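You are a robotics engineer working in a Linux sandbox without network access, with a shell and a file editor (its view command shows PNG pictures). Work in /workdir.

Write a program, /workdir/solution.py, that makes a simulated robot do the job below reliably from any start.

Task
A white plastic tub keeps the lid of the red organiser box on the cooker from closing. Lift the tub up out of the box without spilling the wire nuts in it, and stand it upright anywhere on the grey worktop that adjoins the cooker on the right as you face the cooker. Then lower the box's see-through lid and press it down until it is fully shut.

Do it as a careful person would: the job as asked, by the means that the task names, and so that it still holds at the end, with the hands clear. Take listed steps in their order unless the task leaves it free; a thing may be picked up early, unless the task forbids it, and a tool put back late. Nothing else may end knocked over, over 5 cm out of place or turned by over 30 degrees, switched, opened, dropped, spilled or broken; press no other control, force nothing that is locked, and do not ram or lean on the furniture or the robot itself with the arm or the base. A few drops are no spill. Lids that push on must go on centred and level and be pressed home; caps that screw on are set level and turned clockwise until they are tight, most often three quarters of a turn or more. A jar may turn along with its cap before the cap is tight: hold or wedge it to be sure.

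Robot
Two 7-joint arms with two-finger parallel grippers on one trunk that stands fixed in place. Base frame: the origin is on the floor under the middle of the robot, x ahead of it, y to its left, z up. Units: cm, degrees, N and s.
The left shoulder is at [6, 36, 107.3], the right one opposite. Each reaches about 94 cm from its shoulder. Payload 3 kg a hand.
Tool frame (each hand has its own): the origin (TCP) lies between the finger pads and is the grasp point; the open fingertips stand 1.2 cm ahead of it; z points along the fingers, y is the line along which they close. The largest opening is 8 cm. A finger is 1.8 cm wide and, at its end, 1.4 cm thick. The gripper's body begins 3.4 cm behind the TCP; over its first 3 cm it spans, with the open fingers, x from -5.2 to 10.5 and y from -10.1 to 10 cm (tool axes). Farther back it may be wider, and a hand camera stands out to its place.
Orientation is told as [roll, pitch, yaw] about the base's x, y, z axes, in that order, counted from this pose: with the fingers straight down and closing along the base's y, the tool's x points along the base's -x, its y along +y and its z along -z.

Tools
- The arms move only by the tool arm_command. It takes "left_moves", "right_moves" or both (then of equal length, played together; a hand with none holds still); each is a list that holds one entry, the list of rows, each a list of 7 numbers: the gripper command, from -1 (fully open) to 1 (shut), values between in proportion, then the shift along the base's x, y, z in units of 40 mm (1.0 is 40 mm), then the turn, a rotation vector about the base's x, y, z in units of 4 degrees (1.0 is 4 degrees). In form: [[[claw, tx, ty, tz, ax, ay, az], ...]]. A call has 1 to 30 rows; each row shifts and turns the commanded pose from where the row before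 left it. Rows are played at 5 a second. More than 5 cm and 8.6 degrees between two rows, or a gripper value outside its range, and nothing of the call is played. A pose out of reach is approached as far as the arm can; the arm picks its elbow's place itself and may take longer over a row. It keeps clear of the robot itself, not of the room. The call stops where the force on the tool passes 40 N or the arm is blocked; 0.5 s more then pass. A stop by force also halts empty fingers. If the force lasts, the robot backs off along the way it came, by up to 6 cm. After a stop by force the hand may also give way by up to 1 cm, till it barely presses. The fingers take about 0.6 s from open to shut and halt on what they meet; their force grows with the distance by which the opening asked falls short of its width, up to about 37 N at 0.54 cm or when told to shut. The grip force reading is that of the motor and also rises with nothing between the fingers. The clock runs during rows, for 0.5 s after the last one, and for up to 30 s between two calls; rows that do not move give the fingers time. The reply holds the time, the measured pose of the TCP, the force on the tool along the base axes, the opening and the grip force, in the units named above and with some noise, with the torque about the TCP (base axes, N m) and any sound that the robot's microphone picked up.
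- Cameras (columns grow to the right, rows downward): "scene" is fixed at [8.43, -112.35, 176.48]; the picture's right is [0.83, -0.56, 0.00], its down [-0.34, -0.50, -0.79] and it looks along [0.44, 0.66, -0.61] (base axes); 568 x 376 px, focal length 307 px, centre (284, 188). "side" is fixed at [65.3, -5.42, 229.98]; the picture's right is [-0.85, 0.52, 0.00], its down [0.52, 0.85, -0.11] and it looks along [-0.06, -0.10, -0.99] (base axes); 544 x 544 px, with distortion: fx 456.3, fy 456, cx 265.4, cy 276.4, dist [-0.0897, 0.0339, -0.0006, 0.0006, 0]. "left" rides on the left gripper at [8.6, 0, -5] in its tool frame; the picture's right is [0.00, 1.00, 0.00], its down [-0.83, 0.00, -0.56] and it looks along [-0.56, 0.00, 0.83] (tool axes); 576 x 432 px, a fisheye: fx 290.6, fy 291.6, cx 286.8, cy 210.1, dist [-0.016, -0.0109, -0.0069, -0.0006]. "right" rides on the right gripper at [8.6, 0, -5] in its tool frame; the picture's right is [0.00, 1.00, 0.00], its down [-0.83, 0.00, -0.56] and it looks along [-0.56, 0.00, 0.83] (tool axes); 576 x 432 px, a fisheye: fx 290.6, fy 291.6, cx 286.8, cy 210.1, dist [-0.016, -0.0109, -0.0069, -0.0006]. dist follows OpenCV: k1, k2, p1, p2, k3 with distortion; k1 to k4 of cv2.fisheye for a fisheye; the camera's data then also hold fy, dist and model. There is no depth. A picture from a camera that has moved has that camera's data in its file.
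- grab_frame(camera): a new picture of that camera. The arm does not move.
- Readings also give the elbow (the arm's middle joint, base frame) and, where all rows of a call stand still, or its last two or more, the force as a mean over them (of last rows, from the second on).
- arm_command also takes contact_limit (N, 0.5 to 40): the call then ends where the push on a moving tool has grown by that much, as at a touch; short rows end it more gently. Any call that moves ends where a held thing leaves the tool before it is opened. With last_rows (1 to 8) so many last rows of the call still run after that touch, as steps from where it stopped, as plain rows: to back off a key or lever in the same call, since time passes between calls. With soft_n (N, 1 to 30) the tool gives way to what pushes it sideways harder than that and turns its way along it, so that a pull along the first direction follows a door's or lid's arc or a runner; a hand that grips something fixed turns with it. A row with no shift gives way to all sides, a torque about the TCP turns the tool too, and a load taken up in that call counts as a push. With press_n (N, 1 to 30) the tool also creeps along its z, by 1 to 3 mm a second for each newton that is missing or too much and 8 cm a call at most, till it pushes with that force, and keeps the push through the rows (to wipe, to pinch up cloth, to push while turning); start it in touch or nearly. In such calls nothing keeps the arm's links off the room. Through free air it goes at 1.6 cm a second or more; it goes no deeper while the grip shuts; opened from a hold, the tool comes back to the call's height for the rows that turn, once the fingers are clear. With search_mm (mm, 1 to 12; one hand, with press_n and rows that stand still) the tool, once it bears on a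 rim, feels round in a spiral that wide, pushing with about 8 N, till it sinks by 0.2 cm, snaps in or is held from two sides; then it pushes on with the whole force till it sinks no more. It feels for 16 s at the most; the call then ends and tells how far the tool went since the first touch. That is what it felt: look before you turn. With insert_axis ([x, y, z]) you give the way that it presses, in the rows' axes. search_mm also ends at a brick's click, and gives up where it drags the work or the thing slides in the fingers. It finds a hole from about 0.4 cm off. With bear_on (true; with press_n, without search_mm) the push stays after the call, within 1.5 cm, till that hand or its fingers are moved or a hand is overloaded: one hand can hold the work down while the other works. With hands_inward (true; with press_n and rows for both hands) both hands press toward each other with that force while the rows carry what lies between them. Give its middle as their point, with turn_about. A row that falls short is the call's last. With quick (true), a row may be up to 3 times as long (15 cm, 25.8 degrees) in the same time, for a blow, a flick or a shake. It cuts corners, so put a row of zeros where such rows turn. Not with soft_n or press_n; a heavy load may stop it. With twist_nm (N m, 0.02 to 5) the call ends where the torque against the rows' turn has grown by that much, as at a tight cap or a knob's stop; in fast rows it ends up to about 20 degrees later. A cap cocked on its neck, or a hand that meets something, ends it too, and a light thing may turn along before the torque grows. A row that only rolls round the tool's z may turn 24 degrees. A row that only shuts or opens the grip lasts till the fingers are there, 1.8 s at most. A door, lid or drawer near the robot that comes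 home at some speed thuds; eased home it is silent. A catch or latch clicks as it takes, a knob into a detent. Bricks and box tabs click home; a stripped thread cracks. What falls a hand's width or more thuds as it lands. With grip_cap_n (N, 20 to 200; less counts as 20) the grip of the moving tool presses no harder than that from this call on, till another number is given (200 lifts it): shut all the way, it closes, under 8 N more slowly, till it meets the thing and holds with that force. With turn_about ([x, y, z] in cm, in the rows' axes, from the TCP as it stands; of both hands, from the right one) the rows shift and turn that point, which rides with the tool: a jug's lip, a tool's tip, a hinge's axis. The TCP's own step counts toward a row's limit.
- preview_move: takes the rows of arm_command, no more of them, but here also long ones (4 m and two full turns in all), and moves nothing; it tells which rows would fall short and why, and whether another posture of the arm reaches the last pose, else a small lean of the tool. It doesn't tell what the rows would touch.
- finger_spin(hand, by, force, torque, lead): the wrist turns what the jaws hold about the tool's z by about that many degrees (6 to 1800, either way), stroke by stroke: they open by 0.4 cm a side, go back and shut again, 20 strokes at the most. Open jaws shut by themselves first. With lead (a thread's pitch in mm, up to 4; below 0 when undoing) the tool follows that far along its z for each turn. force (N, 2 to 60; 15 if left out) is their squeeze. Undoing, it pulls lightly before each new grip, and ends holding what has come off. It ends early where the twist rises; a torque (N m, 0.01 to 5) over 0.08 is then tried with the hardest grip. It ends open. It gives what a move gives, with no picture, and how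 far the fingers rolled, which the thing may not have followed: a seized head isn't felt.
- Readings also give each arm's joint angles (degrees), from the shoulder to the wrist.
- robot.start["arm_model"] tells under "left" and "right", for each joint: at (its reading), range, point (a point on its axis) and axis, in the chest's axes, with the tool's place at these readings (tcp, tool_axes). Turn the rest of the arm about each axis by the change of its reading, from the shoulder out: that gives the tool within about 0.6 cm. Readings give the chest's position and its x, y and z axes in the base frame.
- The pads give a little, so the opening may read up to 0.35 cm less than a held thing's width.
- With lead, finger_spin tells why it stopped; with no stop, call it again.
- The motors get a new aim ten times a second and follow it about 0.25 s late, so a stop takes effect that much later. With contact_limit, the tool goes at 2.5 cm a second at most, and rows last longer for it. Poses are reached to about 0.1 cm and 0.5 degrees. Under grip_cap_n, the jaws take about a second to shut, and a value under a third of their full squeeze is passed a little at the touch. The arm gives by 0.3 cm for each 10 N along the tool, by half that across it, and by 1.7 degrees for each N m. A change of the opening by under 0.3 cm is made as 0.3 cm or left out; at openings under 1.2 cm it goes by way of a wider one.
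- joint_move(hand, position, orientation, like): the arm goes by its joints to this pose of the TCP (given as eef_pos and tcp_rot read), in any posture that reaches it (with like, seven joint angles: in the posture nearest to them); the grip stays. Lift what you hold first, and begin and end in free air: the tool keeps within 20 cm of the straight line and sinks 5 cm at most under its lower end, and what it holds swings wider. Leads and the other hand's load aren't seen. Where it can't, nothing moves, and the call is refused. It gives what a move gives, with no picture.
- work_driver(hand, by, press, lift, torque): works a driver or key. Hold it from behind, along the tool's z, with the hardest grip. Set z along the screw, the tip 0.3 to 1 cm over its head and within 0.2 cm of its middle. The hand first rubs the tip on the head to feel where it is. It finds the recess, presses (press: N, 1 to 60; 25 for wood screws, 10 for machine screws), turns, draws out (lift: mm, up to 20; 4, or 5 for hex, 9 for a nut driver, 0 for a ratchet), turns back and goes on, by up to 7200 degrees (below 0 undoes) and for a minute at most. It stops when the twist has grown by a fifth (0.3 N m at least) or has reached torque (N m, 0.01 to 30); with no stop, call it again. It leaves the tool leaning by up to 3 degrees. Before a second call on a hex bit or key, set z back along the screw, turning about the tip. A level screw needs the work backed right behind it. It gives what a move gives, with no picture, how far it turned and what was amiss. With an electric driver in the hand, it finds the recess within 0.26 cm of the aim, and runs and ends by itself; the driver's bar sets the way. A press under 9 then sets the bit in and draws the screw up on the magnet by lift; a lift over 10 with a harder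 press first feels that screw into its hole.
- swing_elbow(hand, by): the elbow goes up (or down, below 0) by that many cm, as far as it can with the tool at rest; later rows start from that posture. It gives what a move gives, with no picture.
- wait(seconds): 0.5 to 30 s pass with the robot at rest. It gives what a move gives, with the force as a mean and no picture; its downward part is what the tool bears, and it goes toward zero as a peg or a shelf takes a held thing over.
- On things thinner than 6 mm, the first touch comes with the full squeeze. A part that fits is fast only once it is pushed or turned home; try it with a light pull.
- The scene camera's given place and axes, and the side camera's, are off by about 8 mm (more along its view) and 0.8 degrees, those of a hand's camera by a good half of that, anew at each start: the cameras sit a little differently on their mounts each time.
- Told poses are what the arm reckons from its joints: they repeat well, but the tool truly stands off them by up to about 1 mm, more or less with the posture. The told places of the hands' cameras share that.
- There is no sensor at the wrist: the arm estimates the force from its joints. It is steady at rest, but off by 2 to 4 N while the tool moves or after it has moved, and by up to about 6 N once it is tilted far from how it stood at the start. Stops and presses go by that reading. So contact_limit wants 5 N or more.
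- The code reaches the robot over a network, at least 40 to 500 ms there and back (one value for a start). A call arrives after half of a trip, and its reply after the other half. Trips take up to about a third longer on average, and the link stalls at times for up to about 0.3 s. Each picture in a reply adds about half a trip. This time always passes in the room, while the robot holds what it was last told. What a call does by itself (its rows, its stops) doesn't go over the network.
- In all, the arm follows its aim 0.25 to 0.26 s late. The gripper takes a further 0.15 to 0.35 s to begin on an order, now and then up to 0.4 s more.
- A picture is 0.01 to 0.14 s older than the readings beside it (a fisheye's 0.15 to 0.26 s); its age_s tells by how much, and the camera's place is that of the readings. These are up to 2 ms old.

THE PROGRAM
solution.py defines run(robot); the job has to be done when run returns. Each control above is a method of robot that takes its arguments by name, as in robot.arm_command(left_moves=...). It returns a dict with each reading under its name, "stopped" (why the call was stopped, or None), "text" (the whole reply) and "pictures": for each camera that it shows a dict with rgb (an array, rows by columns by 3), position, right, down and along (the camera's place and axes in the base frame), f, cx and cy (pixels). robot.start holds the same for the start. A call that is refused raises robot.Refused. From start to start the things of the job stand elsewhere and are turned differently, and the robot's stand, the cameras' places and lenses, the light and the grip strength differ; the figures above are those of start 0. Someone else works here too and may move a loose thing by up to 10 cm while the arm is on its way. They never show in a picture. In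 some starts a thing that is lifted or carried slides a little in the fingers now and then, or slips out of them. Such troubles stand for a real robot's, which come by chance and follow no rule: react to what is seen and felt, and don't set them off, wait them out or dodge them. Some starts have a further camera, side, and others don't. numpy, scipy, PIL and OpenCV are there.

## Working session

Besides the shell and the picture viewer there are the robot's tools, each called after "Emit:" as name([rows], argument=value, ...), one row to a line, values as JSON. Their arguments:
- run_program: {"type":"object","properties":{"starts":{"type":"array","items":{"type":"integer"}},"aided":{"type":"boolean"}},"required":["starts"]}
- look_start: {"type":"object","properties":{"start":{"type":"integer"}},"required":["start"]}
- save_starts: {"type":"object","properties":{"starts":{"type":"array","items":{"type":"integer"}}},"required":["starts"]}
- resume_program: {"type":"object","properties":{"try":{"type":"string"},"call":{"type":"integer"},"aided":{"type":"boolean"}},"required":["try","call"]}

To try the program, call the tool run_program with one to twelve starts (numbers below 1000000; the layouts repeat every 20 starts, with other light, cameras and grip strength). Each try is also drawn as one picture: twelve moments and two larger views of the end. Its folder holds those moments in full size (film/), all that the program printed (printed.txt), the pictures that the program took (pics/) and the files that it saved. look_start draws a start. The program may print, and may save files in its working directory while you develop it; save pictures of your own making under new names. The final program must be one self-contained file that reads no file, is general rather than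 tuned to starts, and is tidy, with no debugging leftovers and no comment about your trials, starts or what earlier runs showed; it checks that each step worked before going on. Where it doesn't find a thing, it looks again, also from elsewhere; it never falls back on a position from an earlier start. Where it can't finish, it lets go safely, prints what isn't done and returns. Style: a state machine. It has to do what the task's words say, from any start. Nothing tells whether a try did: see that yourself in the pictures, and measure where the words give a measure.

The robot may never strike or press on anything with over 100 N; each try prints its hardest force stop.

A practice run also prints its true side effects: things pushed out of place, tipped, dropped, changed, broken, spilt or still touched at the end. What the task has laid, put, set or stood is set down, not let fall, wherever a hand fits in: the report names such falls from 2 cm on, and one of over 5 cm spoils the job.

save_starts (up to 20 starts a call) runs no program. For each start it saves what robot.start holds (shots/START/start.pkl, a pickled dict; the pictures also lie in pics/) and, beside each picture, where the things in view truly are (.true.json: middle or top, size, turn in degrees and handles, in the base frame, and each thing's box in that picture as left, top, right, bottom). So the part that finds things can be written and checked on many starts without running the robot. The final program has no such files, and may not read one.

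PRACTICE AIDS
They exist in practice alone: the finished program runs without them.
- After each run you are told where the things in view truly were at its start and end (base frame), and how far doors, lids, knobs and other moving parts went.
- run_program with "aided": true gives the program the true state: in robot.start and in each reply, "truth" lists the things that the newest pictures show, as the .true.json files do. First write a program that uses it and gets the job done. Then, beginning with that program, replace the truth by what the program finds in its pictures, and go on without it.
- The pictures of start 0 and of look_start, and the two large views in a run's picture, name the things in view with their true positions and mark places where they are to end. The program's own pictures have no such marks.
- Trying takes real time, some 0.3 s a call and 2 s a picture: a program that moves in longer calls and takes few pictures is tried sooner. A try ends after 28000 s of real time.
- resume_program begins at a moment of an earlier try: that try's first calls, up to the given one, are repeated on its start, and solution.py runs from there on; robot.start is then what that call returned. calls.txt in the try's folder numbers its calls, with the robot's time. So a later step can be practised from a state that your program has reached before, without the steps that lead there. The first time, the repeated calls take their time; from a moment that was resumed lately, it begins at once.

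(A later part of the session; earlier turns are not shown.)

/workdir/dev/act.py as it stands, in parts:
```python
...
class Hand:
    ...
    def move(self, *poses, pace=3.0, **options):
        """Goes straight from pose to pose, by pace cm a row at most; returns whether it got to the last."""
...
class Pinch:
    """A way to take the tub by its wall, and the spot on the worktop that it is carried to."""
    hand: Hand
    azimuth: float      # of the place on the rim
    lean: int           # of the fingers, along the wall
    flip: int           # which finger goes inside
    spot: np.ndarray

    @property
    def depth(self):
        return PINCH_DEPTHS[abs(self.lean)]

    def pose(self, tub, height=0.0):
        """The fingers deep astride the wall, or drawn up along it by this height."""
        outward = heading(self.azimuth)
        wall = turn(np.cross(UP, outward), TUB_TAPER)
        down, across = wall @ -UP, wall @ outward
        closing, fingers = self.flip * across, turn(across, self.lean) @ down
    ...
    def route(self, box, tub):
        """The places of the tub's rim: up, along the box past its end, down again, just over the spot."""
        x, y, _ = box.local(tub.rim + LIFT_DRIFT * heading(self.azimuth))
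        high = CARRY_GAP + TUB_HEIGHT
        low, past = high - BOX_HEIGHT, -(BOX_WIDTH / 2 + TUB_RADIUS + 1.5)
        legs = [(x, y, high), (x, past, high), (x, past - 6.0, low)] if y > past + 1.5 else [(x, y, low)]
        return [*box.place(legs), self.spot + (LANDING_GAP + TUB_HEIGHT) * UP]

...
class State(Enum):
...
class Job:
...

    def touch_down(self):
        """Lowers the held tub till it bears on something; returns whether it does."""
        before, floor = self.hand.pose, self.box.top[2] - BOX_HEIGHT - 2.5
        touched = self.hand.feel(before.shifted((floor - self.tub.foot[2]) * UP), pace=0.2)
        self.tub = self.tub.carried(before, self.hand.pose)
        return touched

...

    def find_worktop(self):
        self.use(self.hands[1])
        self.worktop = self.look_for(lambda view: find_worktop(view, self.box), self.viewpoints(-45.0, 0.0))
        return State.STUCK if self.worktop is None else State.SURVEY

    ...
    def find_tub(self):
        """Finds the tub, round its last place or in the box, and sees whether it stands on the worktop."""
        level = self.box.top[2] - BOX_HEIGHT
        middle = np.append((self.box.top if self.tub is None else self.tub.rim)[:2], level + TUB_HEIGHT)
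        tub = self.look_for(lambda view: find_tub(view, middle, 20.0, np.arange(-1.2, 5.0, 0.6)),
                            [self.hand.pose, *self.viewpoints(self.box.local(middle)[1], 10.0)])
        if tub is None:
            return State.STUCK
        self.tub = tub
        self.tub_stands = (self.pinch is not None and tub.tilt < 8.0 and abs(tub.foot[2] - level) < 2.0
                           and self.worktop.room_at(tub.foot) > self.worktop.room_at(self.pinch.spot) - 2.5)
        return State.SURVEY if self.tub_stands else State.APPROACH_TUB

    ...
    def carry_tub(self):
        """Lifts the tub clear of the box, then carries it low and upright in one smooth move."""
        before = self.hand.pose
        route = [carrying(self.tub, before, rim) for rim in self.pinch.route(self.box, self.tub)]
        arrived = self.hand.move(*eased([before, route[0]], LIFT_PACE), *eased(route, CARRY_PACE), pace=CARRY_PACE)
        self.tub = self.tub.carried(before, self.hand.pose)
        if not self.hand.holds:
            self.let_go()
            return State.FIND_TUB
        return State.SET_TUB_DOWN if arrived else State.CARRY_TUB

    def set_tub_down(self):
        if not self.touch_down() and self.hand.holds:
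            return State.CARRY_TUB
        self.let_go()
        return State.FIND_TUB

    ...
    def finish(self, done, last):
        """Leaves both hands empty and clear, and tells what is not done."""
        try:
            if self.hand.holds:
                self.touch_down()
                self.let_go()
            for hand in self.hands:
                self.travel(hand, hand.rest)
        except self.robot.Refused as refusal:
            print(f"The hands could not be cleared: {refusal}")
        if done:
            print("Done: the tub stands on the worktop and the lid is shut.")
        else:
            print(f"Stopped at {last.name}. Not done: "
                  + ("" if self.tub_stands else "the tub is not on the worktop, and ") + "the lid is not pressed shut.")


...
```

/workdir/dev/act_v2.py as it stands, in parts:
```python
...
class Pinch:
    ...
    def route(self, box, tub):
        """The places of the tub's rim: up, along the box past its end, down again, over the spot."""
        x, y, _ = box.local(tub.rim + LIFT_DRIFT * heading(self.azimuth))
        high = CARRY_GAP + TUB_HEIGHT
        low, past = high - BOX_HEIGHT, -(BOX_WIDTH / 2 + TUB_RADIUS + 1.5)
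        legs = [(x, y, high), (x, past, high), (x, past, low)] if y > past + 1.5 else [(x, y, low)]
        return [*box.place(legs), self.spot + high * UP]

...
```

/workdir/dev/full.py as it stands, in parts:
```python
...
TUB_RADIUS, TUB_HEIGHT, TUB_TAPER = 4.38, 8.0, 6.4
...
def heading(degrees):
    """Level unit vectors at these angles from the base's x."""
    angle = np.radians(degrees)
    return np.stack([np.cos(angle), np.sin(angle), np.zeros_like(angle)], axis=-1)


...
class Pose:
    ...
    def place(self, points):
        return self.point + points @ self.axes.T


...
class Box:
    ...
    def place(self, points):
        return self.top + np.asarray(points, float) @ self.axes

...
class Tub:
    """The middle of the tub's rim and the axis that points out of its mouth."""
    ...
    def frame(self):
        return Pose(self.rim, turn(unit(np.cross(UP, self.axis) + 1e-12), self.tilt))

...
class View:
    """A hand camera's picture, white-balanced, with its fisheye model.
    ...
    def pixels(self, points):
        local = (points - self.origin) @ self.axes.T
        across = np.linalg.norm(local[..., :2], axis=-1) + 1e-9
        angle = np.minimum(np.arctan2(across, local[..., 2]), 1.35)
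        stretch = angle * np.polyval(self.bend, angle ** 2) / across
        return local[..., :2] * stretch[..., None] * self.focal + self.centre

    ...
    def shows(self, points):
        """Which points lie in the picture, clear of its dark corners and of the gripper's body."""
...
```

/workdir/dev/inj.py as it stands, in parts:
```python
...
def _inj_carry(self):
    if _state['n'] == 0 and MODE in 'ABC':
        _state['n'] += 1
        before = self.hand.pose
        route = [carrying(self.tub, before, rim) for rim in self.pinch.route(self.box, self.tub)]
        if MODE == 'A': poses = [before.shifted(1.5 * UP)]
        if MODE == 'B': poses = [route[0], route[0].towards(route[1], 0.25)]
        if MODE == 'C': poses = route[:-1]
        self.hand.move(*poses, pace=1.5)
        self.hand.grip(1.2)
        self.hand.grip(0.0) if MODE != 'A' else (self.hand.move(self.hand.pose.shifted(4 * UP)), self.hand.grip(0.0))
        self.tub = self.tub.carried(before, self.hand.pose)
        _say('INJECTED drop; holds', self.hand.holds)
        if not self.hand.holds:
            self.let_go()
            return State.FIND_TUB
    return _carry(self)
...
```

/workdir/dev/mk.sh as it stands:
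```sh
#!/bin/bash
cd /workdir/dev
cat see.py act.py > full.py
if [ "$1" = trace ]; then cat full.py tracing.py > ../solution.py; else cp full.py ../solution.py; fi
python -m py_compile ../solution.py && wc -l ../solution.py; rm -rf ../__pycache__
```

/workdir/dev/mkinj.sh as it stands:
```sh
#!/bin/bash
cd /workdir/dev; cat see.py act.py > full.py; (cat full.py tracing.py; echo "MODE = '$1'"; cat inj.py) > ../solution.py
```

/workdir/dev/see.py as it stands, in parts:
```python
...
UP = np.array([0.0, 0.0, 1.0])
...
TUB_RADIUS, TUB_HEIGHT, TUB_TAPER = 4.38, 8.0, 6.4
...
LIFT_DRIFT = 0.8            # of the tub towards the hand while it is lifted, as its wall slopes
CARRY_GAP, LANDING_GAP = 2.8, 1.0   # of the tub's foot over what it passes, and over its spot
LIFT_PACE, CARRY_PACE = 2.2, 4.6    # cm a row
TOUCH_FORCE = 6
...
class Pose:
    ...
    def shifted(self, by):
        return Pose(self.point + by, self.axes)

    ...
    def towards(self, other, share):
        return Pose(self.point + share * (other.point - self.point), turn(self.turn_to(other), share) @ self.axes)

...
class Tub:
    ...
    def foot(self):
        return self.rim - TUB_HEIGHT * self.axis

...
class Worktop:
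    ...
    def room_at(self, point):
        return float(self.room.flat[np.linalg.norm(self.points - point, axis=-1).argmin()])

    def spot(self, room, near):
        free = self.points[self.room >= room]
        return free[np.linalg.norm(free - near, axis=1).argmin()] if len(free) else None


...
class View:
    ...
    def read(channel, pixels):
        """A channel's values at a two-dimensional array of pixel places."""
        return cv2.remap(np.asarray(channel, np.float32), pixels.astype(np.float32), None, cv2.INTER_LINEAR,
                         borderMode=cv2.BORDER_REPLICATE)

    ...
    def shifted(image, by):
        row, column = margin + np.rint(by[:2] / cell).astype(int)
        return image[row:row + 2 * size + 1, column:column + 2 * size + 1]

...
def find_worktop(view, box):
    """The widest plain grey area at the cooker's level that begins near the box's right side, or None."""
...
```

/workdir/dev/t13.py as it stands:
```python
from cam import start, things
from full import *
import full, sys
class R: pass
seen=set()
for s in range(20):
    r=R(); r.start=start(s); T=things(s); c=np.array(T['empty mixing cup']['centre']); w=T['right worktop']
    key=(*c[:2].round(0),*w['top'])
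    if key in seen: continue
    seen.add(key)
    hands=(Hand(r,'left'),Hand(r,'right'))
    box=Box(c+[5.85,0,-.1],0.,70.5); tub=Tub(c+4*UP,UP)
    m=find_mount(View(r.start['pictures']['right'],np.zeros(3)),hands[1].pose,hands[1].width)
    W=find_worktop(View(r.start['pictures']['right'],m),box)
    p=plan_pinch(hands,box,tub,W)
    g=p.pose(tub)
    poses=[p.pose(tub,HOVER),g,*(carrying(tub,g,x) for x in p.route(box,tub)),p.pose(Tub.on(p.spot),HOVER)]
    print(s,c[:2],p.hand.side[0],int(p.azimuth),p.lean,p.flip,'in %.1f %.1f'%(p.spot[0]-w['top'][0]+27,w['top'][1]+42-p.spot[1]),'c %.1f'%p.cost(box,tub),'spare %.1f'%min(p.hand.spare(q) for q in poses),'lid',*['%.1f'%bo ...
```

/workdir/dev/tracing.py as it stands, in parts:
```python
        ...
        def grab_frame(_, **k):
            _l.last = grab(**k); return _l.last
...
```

```bash
cd /workdir/dev; cat > t16.py <<'EOF'
from full import *
import pickle
ims=[]
for d,k in (('203',0),('200',1),('213',4)):
    e=pickle.load(open(f'/workdir/runs/039_start{d}/held.pkl','rb'))[k]
    v=View(e['picture'],e['mount']); im=np.array(e['picture']['rgb']).copy()
    t=Tub(*e['true']); t=Tub(e['cup'][0]+4*t.axis,t.axis)
    for r,c,h in ((TUB_RADIUS,(0,255,0),0),(3.55,(255,255,0),-8)):
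        P=t.frame.place(r*heading(np.arange(0,360,6.))+[0,0,h])
        for p,s in zip(v.pixels(P),v.shows(P)): cv2.circle(im,tuple(int(round(x)) for x in p),1,c if s else (0,0,255),-1)
    ims.append(im[100:, :330] if d!='200' else im[100:,246:])
    print(e['mount'].round(2), e['cup'], Tub(*e['true']).rim-4*t.axis, Tub(*e['true']).tilt)
cv2.imwrite('/workdir/v/held2.png',cv2.resize(np.hstack(ims),None,fx=1.3,fy=1.3)[...,::-1])
EOF
python t16.py
```

```text
[-0.12  0.18 -0.21] (array([ 65.4,  24.9, 104.8]), 1) [ 65.40646088  24.98364858 104.79840053] 0.4999985378261648
[ 0.12 -0.33 -0.21] (array([ 66.1, -22. , 104.8]), 1) [ 66.13970031 -22.08014864 104.73202633] 0.6708195758715554
[-0.51 -0.33  0.39] (array([ 70.9, -17.2, 104.3]), 5) [ 70.98957001 -17.20732524 104.28173056] 4.701061322715309
```

View /workdir/v/held2.png

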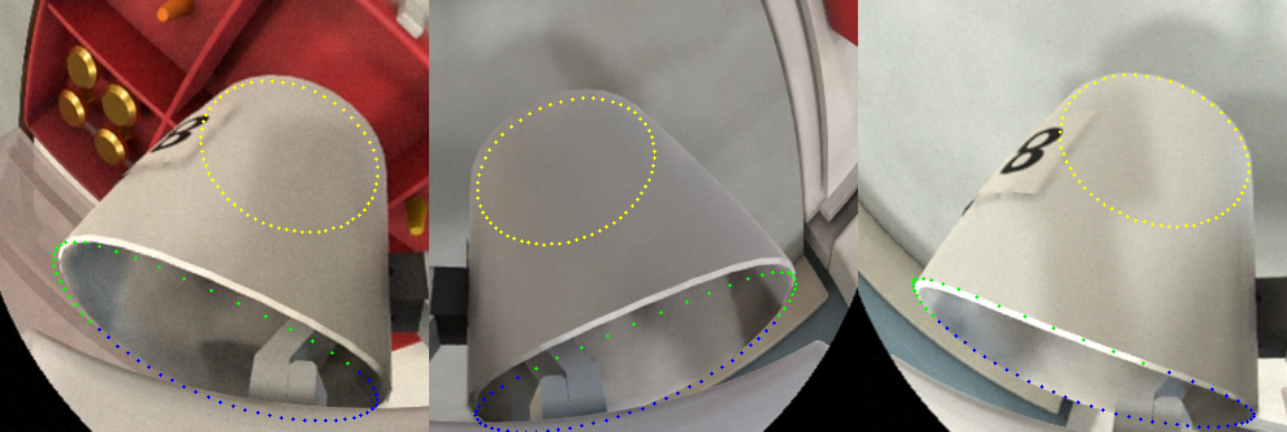

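```bash
cd /workdir/dev; python - <<'EOF'
s=open('see.py').read()
old="CARRY_GAP, LANDING_GAP = 2.8, 1.0   # of the tub's foot over what it passes, and over its spot\n"
assert old in s
s=s.replace(old,"CARRY_GAP = 4.0             # of the tub's foot over what it passes: more than it can slide in the fingers\n")
open('see.py','w').write(s)
a=open('act.py').read()
def rep(old,new):
    global a
    assert a.count(old)==1, old
    a=a.replace(old,new)
rep("    spot: np.ndarray\n\n","    spot: np.ndarray\n    gap: float = CARRY_GAP\n\n")
rep("down again, just over the spot.","down again, over the spot.")
rep("high = CARRY_GAP + TUB_HEIGHT","high = self.gap + TUB_HEIGHT")
rep("self.spot + (LANDING_GAP + TUB_HEIGHT) * UP]","self.spot + high * UP]")
rep('''    def touch_down(self):''','''    def tub_over_worktop(self):
        """Whether the tub has about as much worktop round it as its spot has."""
        return (self.pinch is not None
                and self.worktop.room_at(self.tub.foot) > self.worktop.room_at(self.pinch.spot) - 2.5)

    def touch_down(self):''')
rep('''        self.tub_stands = (self.pinch is not None and tub.tilt < 8.0 and abs(tub.foot[2] - level) < 2.0
                           and self.worktop.room_at(tub.foot) > self.worktop.room_at(self.pinch.spot) - 2.5)
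''','''        self.tub_stands = self.tub_over_worktop() and tub.tilt < 8.0 and abs(tub.foot[2] - level) < 2.0
''')
rep('''"""Lifts the tub clear of the box, then carries it low and upright in one smooth move."""''',
    '''"""Lifts the tub clear of the box and carries it upright in one smooth move; higher if that was blocked."""''')
rep("        arrived = self.hand.move(*eased","        self.hand.move(*eased")
rep('''        return State.SET_TUB_DOWN if arrived else State.CARRY_TUB
''','''        if self.tub_over_worktop():
            return State.SET_TUB_DOWN
        self.pinch.gap += 2.0
        return State.CARRY_TUB
''')
rep('''    def set_tub_down(self):
''','''    def set_tub_down(self):
        """Lets go once the worktop bears the tub, however far that has slid in the fingers."""
''')
rep('''    def find_worktop(self):
''','''    def find_worktop(self):
        """Maps the free part of the worktop to the right of the box."""
''')
rep('''            print(f"Stopped at {last.name}. Not done: "
                  + ("" if self.tub_stands else "the tub is not on the worktop, and ") + "the lid is not pressed shut.")
''','''            tub = "" if self.tub_stands else "standing the tub on the worktop and "
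            print(f"Stopped at {last.name}. Not done: {tub}pressing the lid shut.")
''')
open('act.py','w').write(a)
i=open('inj.py').read()
i=i.replace("if MODE == 'B': poses = [route[0], route[0].towards(route[1], 0.25)]","if MODE == 'B': poses = [before.shifted(2.8 * UP)]")
open('inj.py','w').write(i)
EOF
./mk.sh; sed -i 's/p.pose(Tub.on(p.spot),HOVER)/p.pose(Tub(p.spot+8*UP,UP),HOVER)/' t13.py; python t13.py; ./mkinj.sh B
```

```text
889 ../solution.py
0 [63. 20.] r 227 0 -1 in 8.8 9.0 c 1.5 spare 5.0 lid 5.5 5.6 5.3 7.7 13.1 16.8 under 3.7
1 [63. 30.] l 133 0 1 in 9.3 9.0 c 1.3 spare 4.9 lid 5.5 5.6 5.3 5.9 9.5 12.3 under 3.7
2 [63. 15.] r 227 0 -1 in 9.3 8.5 c 1.4 spare 8.2 lid 5.5 5.6 5.3 7.7 13.1 16.2 under 3.7
3 [65.4 25. ] l 133 0 1 in 6.8 5.5 c 2.2 spare 2.2 lid 5.5 5.6 5.3 5.9 9.5 9.5 under 3.7
4 [59. 20.] r 227 0 -1 in 9.3 8.5 c 1.5 spare 7.7 lid 5.5 5.6 5.3 7.7 13.1 14.1 under 3.7
6 [64.3 25. ] l 133 0 1 in 7.1 6.0 c 2.5 spare 1.6 lid 5.5 5.6 5.3 5.9 9.5 9.0 under 3.7
7 [64.7 20. ] r 227 0 -1 in 8.5 9.0 c 1.5 spare 3.8 lid 5.5 5.6 5.3 7.7 13.1 15.2 under 3.7
9 [68. 30.] l 133 0 1 in 7.8 7.0 c 1.7 spare 3.2 lid 5.5 5.6 5.3 5.9 9.5 11.6 under 3.7
10 [68. 20.] r 227 0 -1 in 9.3 9.0 c 2.7 spare 1.5 lid 5.5 5.6 5.3 7.7 13.1 16.5 under 3.7
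12 [60.1 10. ] r 133 0 1 in 9.5 9.0 c 0.6 spare 6.6 lid 5.5 5.6 5.3 5.9 9.5 11.2 under 3.7
13 [68. 25.] l 133 0 1 in 6.8 5.5 c 2.3 spare 2.1 lid 5.5 5.6 5.3 5.9 9.5 11.2 under 3.7
```

Emit:
run_program(starts=[200,203], aided=true)

```text
start 200: the program ran to its end; ended at 118 s after 41 calls; force stops 0; side effects: none; picture: runs/040_start200/film.png
truly, at the start (base frame, cm): empty mixing cup middle [63.0, 20.0, 97.2], turned 0.0 degrees; right worktop top [88.0, -55.0, 92.2], turned 0.0 degrees; screw organiser lid middle [77.2, 20.0, 110.0], turned to 72.0 degrees (shut 0.0, open 100.0)
truly, at the end (base frame, cm): empty mixing cup middle [70.5, -22.0, 96.2], turned 4.0 degrees; right worktop top [88.0, -55.0, 92.2], turned 0.0 degrees; screw organiser lid middle [68.7, 20.0, 98.2], turned to -0.0 degrees (shut 0.0, open 100.0)
truly, parts that move: screw organiser lid turns from 0 (shut) to 100 (open) degrees: 72 at the start, -0 to 72 on the way, -0 at the end; range front right knob turns from 180 (shut) to 0 (open) degrees: 180 at the start, 180 to 180 on the way, 180 at the end; near base cabinet drawer slides from 0 (shut) to 360 (open) mm: 0 at the start, 0 to 0 on the way, 0 at the end; range oven dial turns from 0 (shut) to 260 (open) degrees: 0 at the start, 0 to 0 on the way, 0 at the end
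Done: the tub stands on the worktop and the lid is shut.

start 203: the program ran to its end; ended at 101 s after 39 calls; force stops 0; side effects: none; picture: runs/040_start203/film.png
truly, at the start (base frame, cm): empty mixing cup middle [65.4, 25.0, 97.2], turned 0.0 degrees; right worktop top [93.0, -50.0, 92.2], turned 0.0 degrees; screw organiser lid middle [79.6, 25.0, 110.0], turned to 71.9 degrees (shut 0.0, open 100.0); wire nut middle [63.0, 34.6, 94.4], turned -89.0 degrees; wire nut middle [63.1, 39.1, 94.4], turned -90.0 degrees
truly, at the end (base frame, cm): empty mixing cup middle [74.0, -14.2, 96.2], turned 0.0 degrees; right worktop top [93.0, -50.0, 92.2], turned 0.0 degrees; screw organiser lid middle [71.1, 25.0, 98.2], turned to -0.0 degrees (shut 0.0, open 100.0)
truly, parts that move: screw organiser lid turns from 0 (shut) to 100 (open) degrees: 71.9 at the start, -0 to 71.9 on the way, -0 at the end; range front right knob turns from 180 (shut) to 0 (open) degrees: 180 at the start, 180 to 180 on the way, 180 at the end; range oven dial turns from 0 (shut) to 260 (open) degrees: 0 at the start, 0 to 0 on the way, 0 at the end; near base cabinet drawer slides from 0 (shut) to 360 (open) mm: 0 at the start, 0 to 0 on the way, 0 at the end
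Done: the tub stands on the worktop and the lid is shut.
```

```bash
cd /workdir/dev; ./mk.sh; for s in 200 203; do sed -n '/INJECTED/,/== find_tub/p' ../runs/040_start$s/trace.txt | sed -E 's/box \(.*\) tub/tub/; s/ n\[.*//; s/ lid.*//' | cut -c1-130 | head -14; done
```

```text
889 ../solution.py
INJECTED drop; holds True
   52.3 r 21  [67.52, -25.2, 101.99] [6.0, 0.0, -44.0] F [-1.6, 3.3, -0.3] w 0.35  cup [70.5, -22.1, 98.0] 1
== carry_tub -> SET_TUB_DOWN t=52.3 right w=0.35 tub ([70.34, -22.27, 104.64], 0.2)
   55.5 r 34 6 [67.5, -25.26, 100.27] [6.0, 0.0, -44.0] F [-2.6, 2.3, 0.2] w 0.35  cup [70.5, -22.1, 96.3] 1
   57.0 r 25 6 [67.52, -25.26, 100.27] [6.0, 0.0, -44.0] F [-2.3, 2.1, 0.7] w 0.35  cup [70.5, -22.1, 96.3] 1
   59.3 r 5  [67.52, -25.25, 100.27] [6.0, 0.0, -44.0] F [-2.2, 2.2, 0.0] w 1.83  cup [70.5, -22.0, 96.2] 0
   61.9 r 9  [66.88, -25.83, 107.65] [6.0, 0.0, -44.0] F [-1.8, 3.8, 0.0] w 1.83  cup [70.5, -22.0, 96.2] 0
== set_tub_down -> FIND_TUB t=61.9 right w=1.83 tub ([70.34, -22.33, 102.92], 0.2)
   look 6 right  cup [70.5, -22.0, 96.2] 0
== find_tub -> SURVEY t=61.9 right w=1.83 tub ([70.4, -22.1, 100.15], 0.4)
INJECTED drop; holds True
   41.8 l 21  [71.06, -10.98, 102.27] [-7.0, -8.0, 44.0] F [-0.1, 0.4, -2.0] w 0.42  cup [74.0, -14.2, 98.2] 1
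== carry_tub -> SET_TUB_DOWN t=41.8 left w=0.42 tub ([73.86, -14.02, 104.79], 0.3)
   45.1 l 34 6 [71.0, -10.93, 100.33] [-7.0, -8.0, 44.0] F [0.2, 1.1, -0.3] w 0.42  cup [74.0, -14.2, 96.3] 1
   46.5 l 24 6 [71.03, -10.95, 100.33] [-7.0, -8.0, 44.0] F [-0.2, 0.7, 0.0] w 0.42  cup [74.0, -14.2, 96.3] 1
   48.5 l 5  [71.03, -10.95, 100.34] [-7.0, -8.0, 44.0] F [-0.2, 0.5, -0.6] w 1.82  cup [74.0, -14.2, 96.2] 0
   51.0 l 9  [70.43, -10.35, 107.76] [-7.0, -8.0, 44.0] F [-0.6, 1.1, -1.6] w 1.82  cup [74.0, -14.2, 96.2] 0
== set_tub_down -> FIND_TUB t=51.0 left w=1.82 tub ([73.83, -13.99, 102.85], 0.3)
   look 6 left  cup [74.0, -14.2, 96.2] 0
== find_tub -> SURVEY t=51.0 left w=1.82 tub ([74.05, -14.13, 100.08], 0.3)
```

```bash
cd /workdir; python - <<'EOF'
import ast,re
src=open('solution.py').read(); t=ast.parse(src)
names=set()
for n in ast.walk(t):
    if isinstance(n,(ast.FunctionDef,ast.ClassDef)): names.add(n.name)
    elif isinstance(n,ast.Name) and isinstance(n.ctx,ast.Store): names.add(n.id)
    elif isinstance(n,ast.alias): names.add((n.asname or n.name).split('.')[0])
    elif isinstance(n,ast.Attribute) and isinstance(n.ctx,ast.Store): names.add(n.attr)
print('used once:',[x for x in names if len(re.findall(r'\b'+x+r'\b',src))<2])
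print('longest',max(map(len,src.split('\n'))), 'open(' in src, 'truth' in src)
EOF
grep -n '#' solution.py | cut -c1-140; md5sum solution.py; sed -n '/def tub_over_worktop/,/def let_go/p;/def carry_tub/,/def lower_lid/p' solution.py
```

```text
used once: []
longest 118 False False
19:# The things.
22:CORNERS = (47.0, 133.0, 227.0, 313.0)   # of a compartment, as seen from its middle
27:# The arm, and the gripper in its tool frame.
36:# The handling.
37:PINCH_DEPTHS = {0: 2.7, 8: 2.5, 16: 2.1, 24: 1.6}   # of the TCP under the rim, by the fingers' lean
40:HOVER = 7.5                 # of the hand over the pinch, where it takes its last look
41:LIFT_DRIFT = 0.8            # of the tub towards the hand while it is lifted, as its wall slopes
42:CARRY_GAP = 4.0             # of the tub's foot over what it passes: more than it can slide in the fingers
43:LIFT_PACE, CARRY_PACE = 2.2, 4.6    # cm a row
45:WORKTOP_ROOM = {16.0: 0.0, 14.0: 0.5, 12.5: 1.5, 11.0: 4.0, 8.5: 10.0}     # beside the tub's middle, and its cost
46:ROOM_AHEAD = 0.7            # the share of that room that is wanted before and behind the tub
47:REACH_SPARE = 1.0           # of the wrist, short of a stretched arm
48:LID_LOW = 16.0              # the angle under which the lid is pressed
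49:LID_SHUT, LID_LATCHED = 1.2, 3.2    # the angles under which it looks shut, without and with a click
50:PRESS_RADIUS = 23.0         # of the fingertips from the hinge
52:LANE_AHEAD, LANE_HEIGHT = 18.0, 20.0    # of the free air before the box, where the hands travel
53:MOST_VISITS = 8             # to one state
194:# ------------------------------------------------------------------------------------ seeing
442:        if steepness[holes == hole].max() < 0.12:   # a gleam or a soft shadow, not a thing
448:# ------------------------------------------------------------------------------------ moving
546:    azimuth: float      # of the place on the rim
547:    lean: int           # of the fingers, along the wall
548:    flip: int           # which finger goes inside
626:# ------------------------------------------------------------------------------------ the job
671:    # Helpers.
732:    # States.
1ad46735c0f2a72a6cb4dd21948bcabd  solution.py
    def tub_over_worktop(self):
        """Whether the tub has about as much worktop round it as its spot has."""
        return (self.pinch is not None
                and self.worktop.room_at(self.tub.foot) > self.worktop.room_at(self.pinch.spot) - 2.5)

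    def touch_down(self):
        """Lowers the held tub till it bears on something; returns whether it does."""
        before, floor = self.hand.pose, self.box.top[2] - BOX_HEIGHT - 2.5
        touched = self.hand.feel(before.shifted((floor - self.tub.foot[2]) * UP), pace=0.2)
        self.tub = self.tub.carried(before, self.hand.pose)
        return touched

    def let_go(self):
    def carry_tub(self):
        """Lifts the tub clear of the box and carries it upright in one smooth move; higher if that was blocked."""
        before = self.hand.pose
        route = [carrying(self.tub, before, rim) for rim in self.pinch.route(self.box, self.tub)]
        self.hand.move(*eased([before, route[0]], LIFT_PACE), *eased(route, CARRY_PACE), pace=CARRY_PACE)
        self.tub = self.tub.carried(before, self.hand.pose)
        if not self.hand.holds:
            self.let_go()
            return State.FIND_TUB
        if self.tub_over_worktop():
            return State.SET_TUB_DOWN
        self.pinch.gap += 2.0
        return State.CARRY_TUB

    def set_tub_down(self):
        """Lets go once the worktop bears the tub, however far that has slid in the fingers."""
        if not self.touch_down() and self.hand.holds:
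            return State.CARRY_TUB
        self.let_go()
        return State.FIND_TUB

    def lower_lid(self):
```

Emit:
run_program(starts=[1400,1401,1402,1403,1404,1406,1407,1409,1410,1412])

```text
start 1400: the program ran to its end; ended at 106 s after 38 calls; force stops 0; side effects: wire nut tipped; wire nut tipped; wire nut tipped; wire nut was pushed out of place; wire nut was pushed out of place; wire nut was pushed out of place; picture: runs/041_start1400/film.png
truly, at the start (base frame, cm): empty mixing cup middle [63.0, 20.0, 97.2], turned 0.0 degrees; right worktop top [88.0, -55.0, 92.2], turned 0.0 degrees; screw organiser lid middle [77.2, 20.0, 110.0], turned to 72.0 degrees (shut 0.0, open 100.0)
truly, at the end (base frame, cm): empty mixing cup middle [70.1, -22.3, 96.2], turned 3.0 degrees; right worktop top [88.0, -55.0, 92.2], turned 0.0 degrees; screw organiser lid middle [68.8, 20.0, 98.2], turned to -0.0 degrees (shut 0.0, open 100.0)
truly, parts that move: screw organiser lid turns from 0 (shut) to 100 (open) degrees: 72 at the start, -0 to 72 on the way, -0 at the end; range front right knob turns from 180 (shut) to 0 (open) degrees: 180 at the start, 180 to 180 on the way, 180 at the end; near base cabinet drawer slides from 0 (shut) to 360 (open) mm: 0 at the start, 0 to 0 on the way, 0 at the end; range oven dial turns from 0 (shut) to 260 (open) degrees: 0 at the start, 0 to 0 on the way, 0 at the end
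Done: the tub stands on the worktop and the lid is shut.

start 1401: the program ran to its end; ended at 100 s after 36 calls; force stops 0; side effects: none; picture: runs/041_start1401/film.png
truly, at the start (base frame, cm): empty mixing cup middle [63.0, 30.0, 97.2], turned 0.0 degrees; right worktop top [88.0, -45.0, 92.2], turned 0.0 degrees; screw organiser lid middle [77.2, 30.0, 110.0], turned to 72.0 degrees (shut 0.0, open 100.0)
truly, at the end (base frame, cm): empty mixing cup middle [70.0, -11.9, 96.2], turned -1.0 degrees; right worktop top [88.0, -45.0, 92.2], turned 0.0 degrees; screw organiser lid middle [68.7, 30.0, 98.2], turned to -0.0 degrees (shut 0.0, open 100.0)
truly, parts that move: screw organiser lid turns from 0 (shut) to 100 (open) degrees: 72 at the start, -0 to 72 on the way, -0 at the end; range front right knob turns from 180 (shut) to 0 (open) degrees: 180 at the start, 180 to 180 on the way, 180 at the end; range oven dial turns from 0 (shut) to 260 (open) degrees: 0 at the start, 0 to 0 on the way, 0 at the end; near base cabinet drawer slides from 0 (shut) to 360 (open) mm: 0 at the start, 0 to 0 on the way, 0 at the end
Done: the tub stands on the worktop and the lid is shut.

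start 1402: the program ran to its end; ended at 111 s after 38 calls; force stops 0; side effects: none; picture: runs/041_start1402/film.png
truly, at the start (base frame, cm): empty mixing cup middle [63.0, 15.0, 97.2], turned 0.0 degrees; right worktop top [88.0, -60.0, 92.2], turned 0.0 degrees; screw organiser lid middle [77.2, 15.0, 110.0], turned to 72.0 degrees (shut 0.0, open 100.0)
truly, at the end (base frame, cm): empty mixing cup middle [70.3, -27.3, 96.2], turned 1.0 degrees; right worktop top [88.0, -60.0, 92.2], turned 0.0 degrees; screw organiser lid middle [68.7, 15.0, 98.2], turned to -0.0 degrees (shut 0.0, open 100.0)
truly, parts that move: screw organiser lid turns from 0 (shut) to 100 (open) degrees: 72 at the start, -0 to 72 on the way, -0 at the end; range front right knob turns from 180 (shut) to 0 (open) degrees: 180 at the start, 180 to 180 on the way, 180 at the end; near base cabinet drawer slides from 0 (shut) to 360 (open) mm: 0 at the start, 0 to 0 on the way, 0 at the end; range oven dial turns from 0 (shut) to 260 (open) degrees: 0 at the start, 0 to 0 on the way, 0 at the end; range back right knob turns from 180 (shut) to 0 (open) degrees: 180 at the start, 180 to 180 on the way, 180 at the end
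Done: the tub stands on the worktop and the lid is shut.

start 1403: the program ran to its end; ended at 108 s after 36 calls; force stops 0; side effects: none; picture: runs/041_start1403/film.png
truly, at the start (base frame, cm): empty mixing cup middle [65.4, 25.0, 97.2], turned 0.0 degrees; right worktop top [93.0, -50.0, 92.2], turned 0.0 degrees; screw organiser lid middle [79.6, 25.0, 110.0], turned to 71.9 degrees (shut 0.0, open 100.0)
truly, at the end (base frame, cm): empty mixing cup middle [72.9, -13.9, 96.2], turned -4.0 degrees; right worktop top [93.0, -50.0, 92.2], turned 0.0 degrees; screw organiser lid middle [71.1, 25.0, 98.2], turned to -0.0 degrees (shut 0.0, open 100.0)
truly, parts that move: screw organiser lid turns from 0 (shut) to 100 (open) degrees: 71.9 at the start, -0 to 71.9 on the way, -0 at the end; range front right knob turns from 180 (shut) to 0 (open) degrees: 180 at the start, 180 to 180 on the way, 180 at the end; range oven dial turns from 0 (shut) to 260 (open) degrees: 0 at the start, 0 to 0 on the way, 0 at the end; near base cabinet drawer slides from 0 (shut) to 360 (open) mm: 0 at the start, 0 to 0 on the way, 0 at the end
Done: the tub stands on the worktop and the lid is shut.

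start 1404: the program ran to its end; ended at 112 s after 38 calls; force stops 0; side effects: none; picture: runs/041_start1404/film.png
truly, at the start (base frame, cm): empty mixing cup middle [59.0, 20.0, 97.2], turned 0.0 degrees; right worktop top [88.0, -55.0, 92.2], turned 0.0 degrees; screw organiser lid middle [73.2, 20.0, 110.0], turned to 71.9 degrees (shut 0.0, open 100.0)
truly, at the end (base frame, cm): empty mixing cup middle [70.2, -22.3, 96.2], turned 5.0 degrees; right worktop top [88.0, -55.0, 92.2], turned 0.0 degrees; screw organiser lid middle [64.7, 20.0, 98.2], turned to -0.0 degrees (shut 0.0, open 100.0)
truly, parts that move: screw organiser lid turns from 0 (shut) to 100 (open) degrees: 71.9 at the start, -0 to 71.9 on the way, -0 at the end; range front right knob turns from 180 (shut) to 0 (open) degrees: 180 at the start, 180 to 180 on the way, 180 at the end; near base cabinet drawer slides from 0 (shut) to 360 (open) mm: 0 at the start, 0 to 0 on the way, 0 at the end; range oven dial turns from 0 (shut) to 260 (open) degrees: 0 at the start, 0 to 0 on the way, 0 at the end
Done: the tub stands on the worktop and the lid is shut.

start 1406: the program ran to its end; ended at 100 s after 36 calls; force stops 0; side effects: none; picture: runs/041_start1406/film.png
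truly, at the start (base frame, cm): empty mixing cup middle [64.3, 25.0, 97.2], turned 0.0 degrees; right worktop top [93.0, -50.0, 92.2], turned 0.0 degrees; screw organiser lid middle [78.5, 25.0, 110.0], turned to 71.9 degrees (shut 0.0, open 100.0); wire nut middle [61.9, 34.6, 94.4], turned -89.0 degrees; wire nut middle [62.0, 39.1, 94.4], turned -90.0 degrees
truly, at the end (base frame, cm): empty mixing cup middle [72.7, -13.1, 96.2], turned -2.0 degrees; right worktop top [93.0, -50.0, 92.2], turned 0.0 degrees; screw organiser lid middle [70.0, 25.0, 98.2], turned to -0.0 degrees (shut 0.0, open 100.0)
truly, parts that move: screw organiser lid turns from 0 (shut) to 100 (open) degrees: 71.9 at the start, -0 to 71.9 on the way, -0 at the end; range front right knob turns from 180 (shut) to 0 (open) degrees: 180 at the start, 180 to 180 on the way, 180 at the end; range oven dial turns from 0 (shut) to 260 (open) degrees: 0 at the start, 0 to 0 on the way, 0 at the end; near base cabinet drawer slides from 0 (shut) to 360 (open) mm: 0 at the start, 0 to 0 on the way, 0 at the end
Done: the tub stands on the worktop and the lid is shut.

start 1407: the program ran to its end; ended at 105 s after 38 calls; force stops 0; side effects: none; picture: runs/041_start1407/film.png
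truly, at the start (base frame, cm): empty mixing cup middle [64.7, 20.0, 97.2], turned 0.0 degrees; right worktop top [93.0, -55.0, 92.2], turned 0.0 degrees; screw organiser lid middle [78.9, 20.0, 110.0], turned to 71.9 degrees (shut 0.0, open 100.0)
truly, at the end (base frame, cm): empty mixing cup middle [74.9, -22.5, 96.2], turned 3.0 degrees; right worktop top [93.0, -55.0, 92.2], turned 0.0 degrees; screw organiser lid middle [70.4, 20.0, 98.2], turned to -0.0 degrees (shut 0.0, open 100.0)
truly, parts that move: screw organiser lid turns from 0 (shut) to 100 (open) degrees: 71.9 at the start, -0 to 71.9 on the way, -0 at the end; range front right knob turns from 180 (shut) to 0 (open) degrees: 180 at the start, 180 to 180 on the way, 180 at the end; near base cabinet drawer slides from 0 (shut) to 360 (open) mm: 0 at the start, 0 to 0 on the way, 0 at the end; range oven dial turns from 0 (shut) to 260 (open) degrees: 0 at the start, 0 to 0 on the way, 0 at the end; range back right knob turns from 180 (shut) to 0 (open) degrees: 180 at the start, 180 to 180 on the way, 180 at the end
Done: the tub stands on the worktop and the lid is shut.

start 1409: the program ran to its end; ended at 96 s after 36 calls; force stops 0; side effects: none; picture: runs/041_start1409/film.png
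truly, at the start (base frame, cm): empty mixing cup middle [68.0, 30.0, 97.2], turned 0.0 degrees; right worktop top [93.0, -45.0, 92.2], turned 0.0 degrees; screw organiser lid middle [82.2, 30.0, 110.0], turned to 72.0 degrees (shut 0.0, open 100.0); wire nut middle [66.8, 31.2, 94.8], turned 0.0 degrees; wire nut middle [65.6, 39.6, 94.4], turned -89.0 degrees; wire nut middle [69.2, 31.2, 94.8], turned 0.0 degrees; wire nut middle [69.2, 28.8, 94.8], turned 0.0 degrees; wire nut middle [65.7, 44.1, 94.4], turned -90.0 degrees
truly, at the end (base frame, cm): empty mixing cup middle [74.9, -9.8, 96.2], turned -4.0 degrees; right worktop top [93.0, -45.0, 92.2], turned 0.0 degrees; screw organiser lid middle [73.7, 30.0, 98.2], turned to -0.0 degrees (shut 0.0, open 100.0)
truly, parts that move: screw organiser lid turns from 0 (shut) to 100 (open) degrees: 72 at the start, -0 to 72 on the way, -0 at the end; range front right knob turns from 180 (shut) to 0 (open) degrees: 180 at the start, 180 to 180 on the way, 180 at the end; range oven dial turns from 0 (shut) to 260 (open) degrees: 0 at the start, 0 to 0 on the way, 0 at the end; near base cabinet drawer slides from 0 (shut) to 360 (open) mm: 0 at the start, 0 to 0 on the way, 0 at the end
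Done: the tub stands on the worktop and the lid is shut.

start 1410: the program ran to its end; ended at 120 s after 38 calls; force stops 0; side effects: none; picture: runs/041_start1410/film.png
truly, at the start (base frame, cm): empty mixing cup middle [68.0, 20.0, 97.2], turned 0.0 degrees; right worktop top [93.0, -55.0, 92.2], turned 0.0 degrees; screw organiser lid middle [82.2, 20.0, 110.0], turned to 72.0 degrees (shut 0.0, open 100.0)
truly, at the end (base frame, cm): empty mixing cup middle [75.8, -22.8, 96.2], turned -2.0 degrees; right worktop top [93.0, -55.0, 92.2], turned 0.0 degrees; screw organiser lid middle [73.7, 20.0, 98.2], turned to -0.0 degrees (shut 0.0, open 100.0)
truly, parts that move: screw organiser lid turns from 0 (shut) to 100 (open) degrees: 72 at the start, -0 to 72 on the way, -0 at the end; range front right knob turns from 180 (shut) to 0 (open) degrees: 180 at the start, 180 to 180 on the way, 180 at the end; near base cabinet drawer slides from 0 (shut) to 360 (open) mm: 0 at the start, 0 to 0 on the way, 0 at the end; range oven dial turns from 0 (shut) to 260 (open) degrees: 0 at the start, 0 to 0 on the way, 0 at the end; range back right knob turns from 180 (shut) to 0 (open) degrees: 180 at the start, 180 to 180 on the way, 180 at the end
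Done: the tub stands on the worktop and the lid is shut.

start 1412: the program ran to its end; ended at 116 s after 38 calls; force stops 0; side effects: wire nut tipped; wire nut tipped; wire nut tipped; wire nut tipped; wire nut was pushed out of place; wire nut was pushed out of place; picture: runs/041_start1412/film.png
truly, at the start (base frame, cm): empty mixing cup middle [60.1, 10.0, 97.2], turned 0.0 degrees; right worktop top [88.0, -65.0, 92.2], turned 0.0 degrees; screw organiser lid middle [74.3, 10.0, 110.0], turned to 71.9 degrees (shut 0.0, open 100.0)
truly, at the end (base frame, cm): empty mixing cup middle [69.7, -32.1, 96.2], turned -5.0 degrees; right worktop top [88.0, -65.0, 92.2], turned 0.0 degrees; screw organiser lid middle [65.8, 10.0, 98.2], turned to -0.0 degrees (shut 0.0, open 100.0)
truly, parts that move: screw organiser lid turns from 0 (shut) to 100 (open) degrees: 71.9 at the start, -0 to 71.9 on the way, -0 at the end; range front right knob turns from 180 (shut) to 0 (open) degrees: 180 at the start, 180 to 180 on the way, 180 at the end; range oven dial turns from 0 (shut) to 260 (open) degrees: 0 at the start, 0 to 0 on the way, 0 at the end; near base cabinet drawer slides from 0 (shut) to 360 (open) mm: 0 at the start, 0 to 0 on the way, 0 at the end; range back right knob turns from 180 (shut) to 0 (open) degrees: 180 at the start, 180 to 180 on the way, 180 at the end
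Done: the tub stands on the worktop and the lid is shut.
```

```bash
cd /workdir; for s in 1400 1412; do sed -n 13,19p runs/041_start$s/calls.txt | tr '\n' ';'; echo; done; cp solution.py dev/final_041.py
cat > solution.py <<'EOF'
import numpy as np
def run(robot):
    r = robot.grab_frame(camera='right')
    T = r['truth']; c = [t for t in T if 'cup' in t['name']][0]; p = np.array(c['centre'])
    print('rel', (p - r['right_eef_pos']).round(2), 'z', p[2], 'w', r['right_gripper_width'], 'nut tilts', [t['tilt'] for t in T if 'nut' in t['name'] and np.linalg.norm((np.array(t['centre']) - p)[:2]) < 4.5 and abs(t['centre'][2] - p[2]) < 4])
EOF
```

```text
13 30.1 s grab_frame;14 35.0 s arm_command;15 37.4 s arm_command;16 42.5 s arm_command;17 47.9 s arm_command;18 49.2 s arm_command;19 51.3 s arm_command;
13 34.6 s grab_frame;14 39.7 s arm_command;15 42.2 s arm_command;16 47.6 s arm_command;17 53.2 s arm_command;18 54.7 s arm_command;19 56.8 s arm_command;
```

```bash
cd /workdir/dev; cat mk.sh; cat /workdir/solution.py | head -40; ./mk.sh; md5sum /workdir/solution.py final_041.py; wc -l /workdir/solution.py; ls /workdir | head -80
```

```text
#!/bin/bash
cd /workdir/dev
cat see.py act.py > full.py
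if [ "$1" = trace ]; then cat full.py tracing.py > ../solution.py; else cp full.py ../solution.py; fi
python -m py_compile ../solution.py && wc -l ../solution.py; rm -rf ../__pycache__
import numpy as np
def run(robot):
    r = robot.grab_frame(camera='right')
    T = r['truth']; c = [t for t in T if 'cup' in t['name']][0]; p = np.array(c['centre'])
    print('rel', (p - r['right_eef_pos']).round(2), 'z', p[2], 'w', r['right_gripper_width'], 'nut tilts', [t['tilt'] for t in T if 'nut' in t['name'] and np.linalg.norm((np.array(t['centre']) - p)[:2]) < 4.5 and abs(t['centre'][2] - p[2]) < 4])
889 ../solution.py
1ad46735c0f2a72a6cb4dd21948bcabd  /workdir/solution.py
1ad46735c0f2a72a6cb4dd21948bcabd  final_041.py
889 /workdir/solution.py
dev
pics
runs
shots
solution.py
start0
v
```

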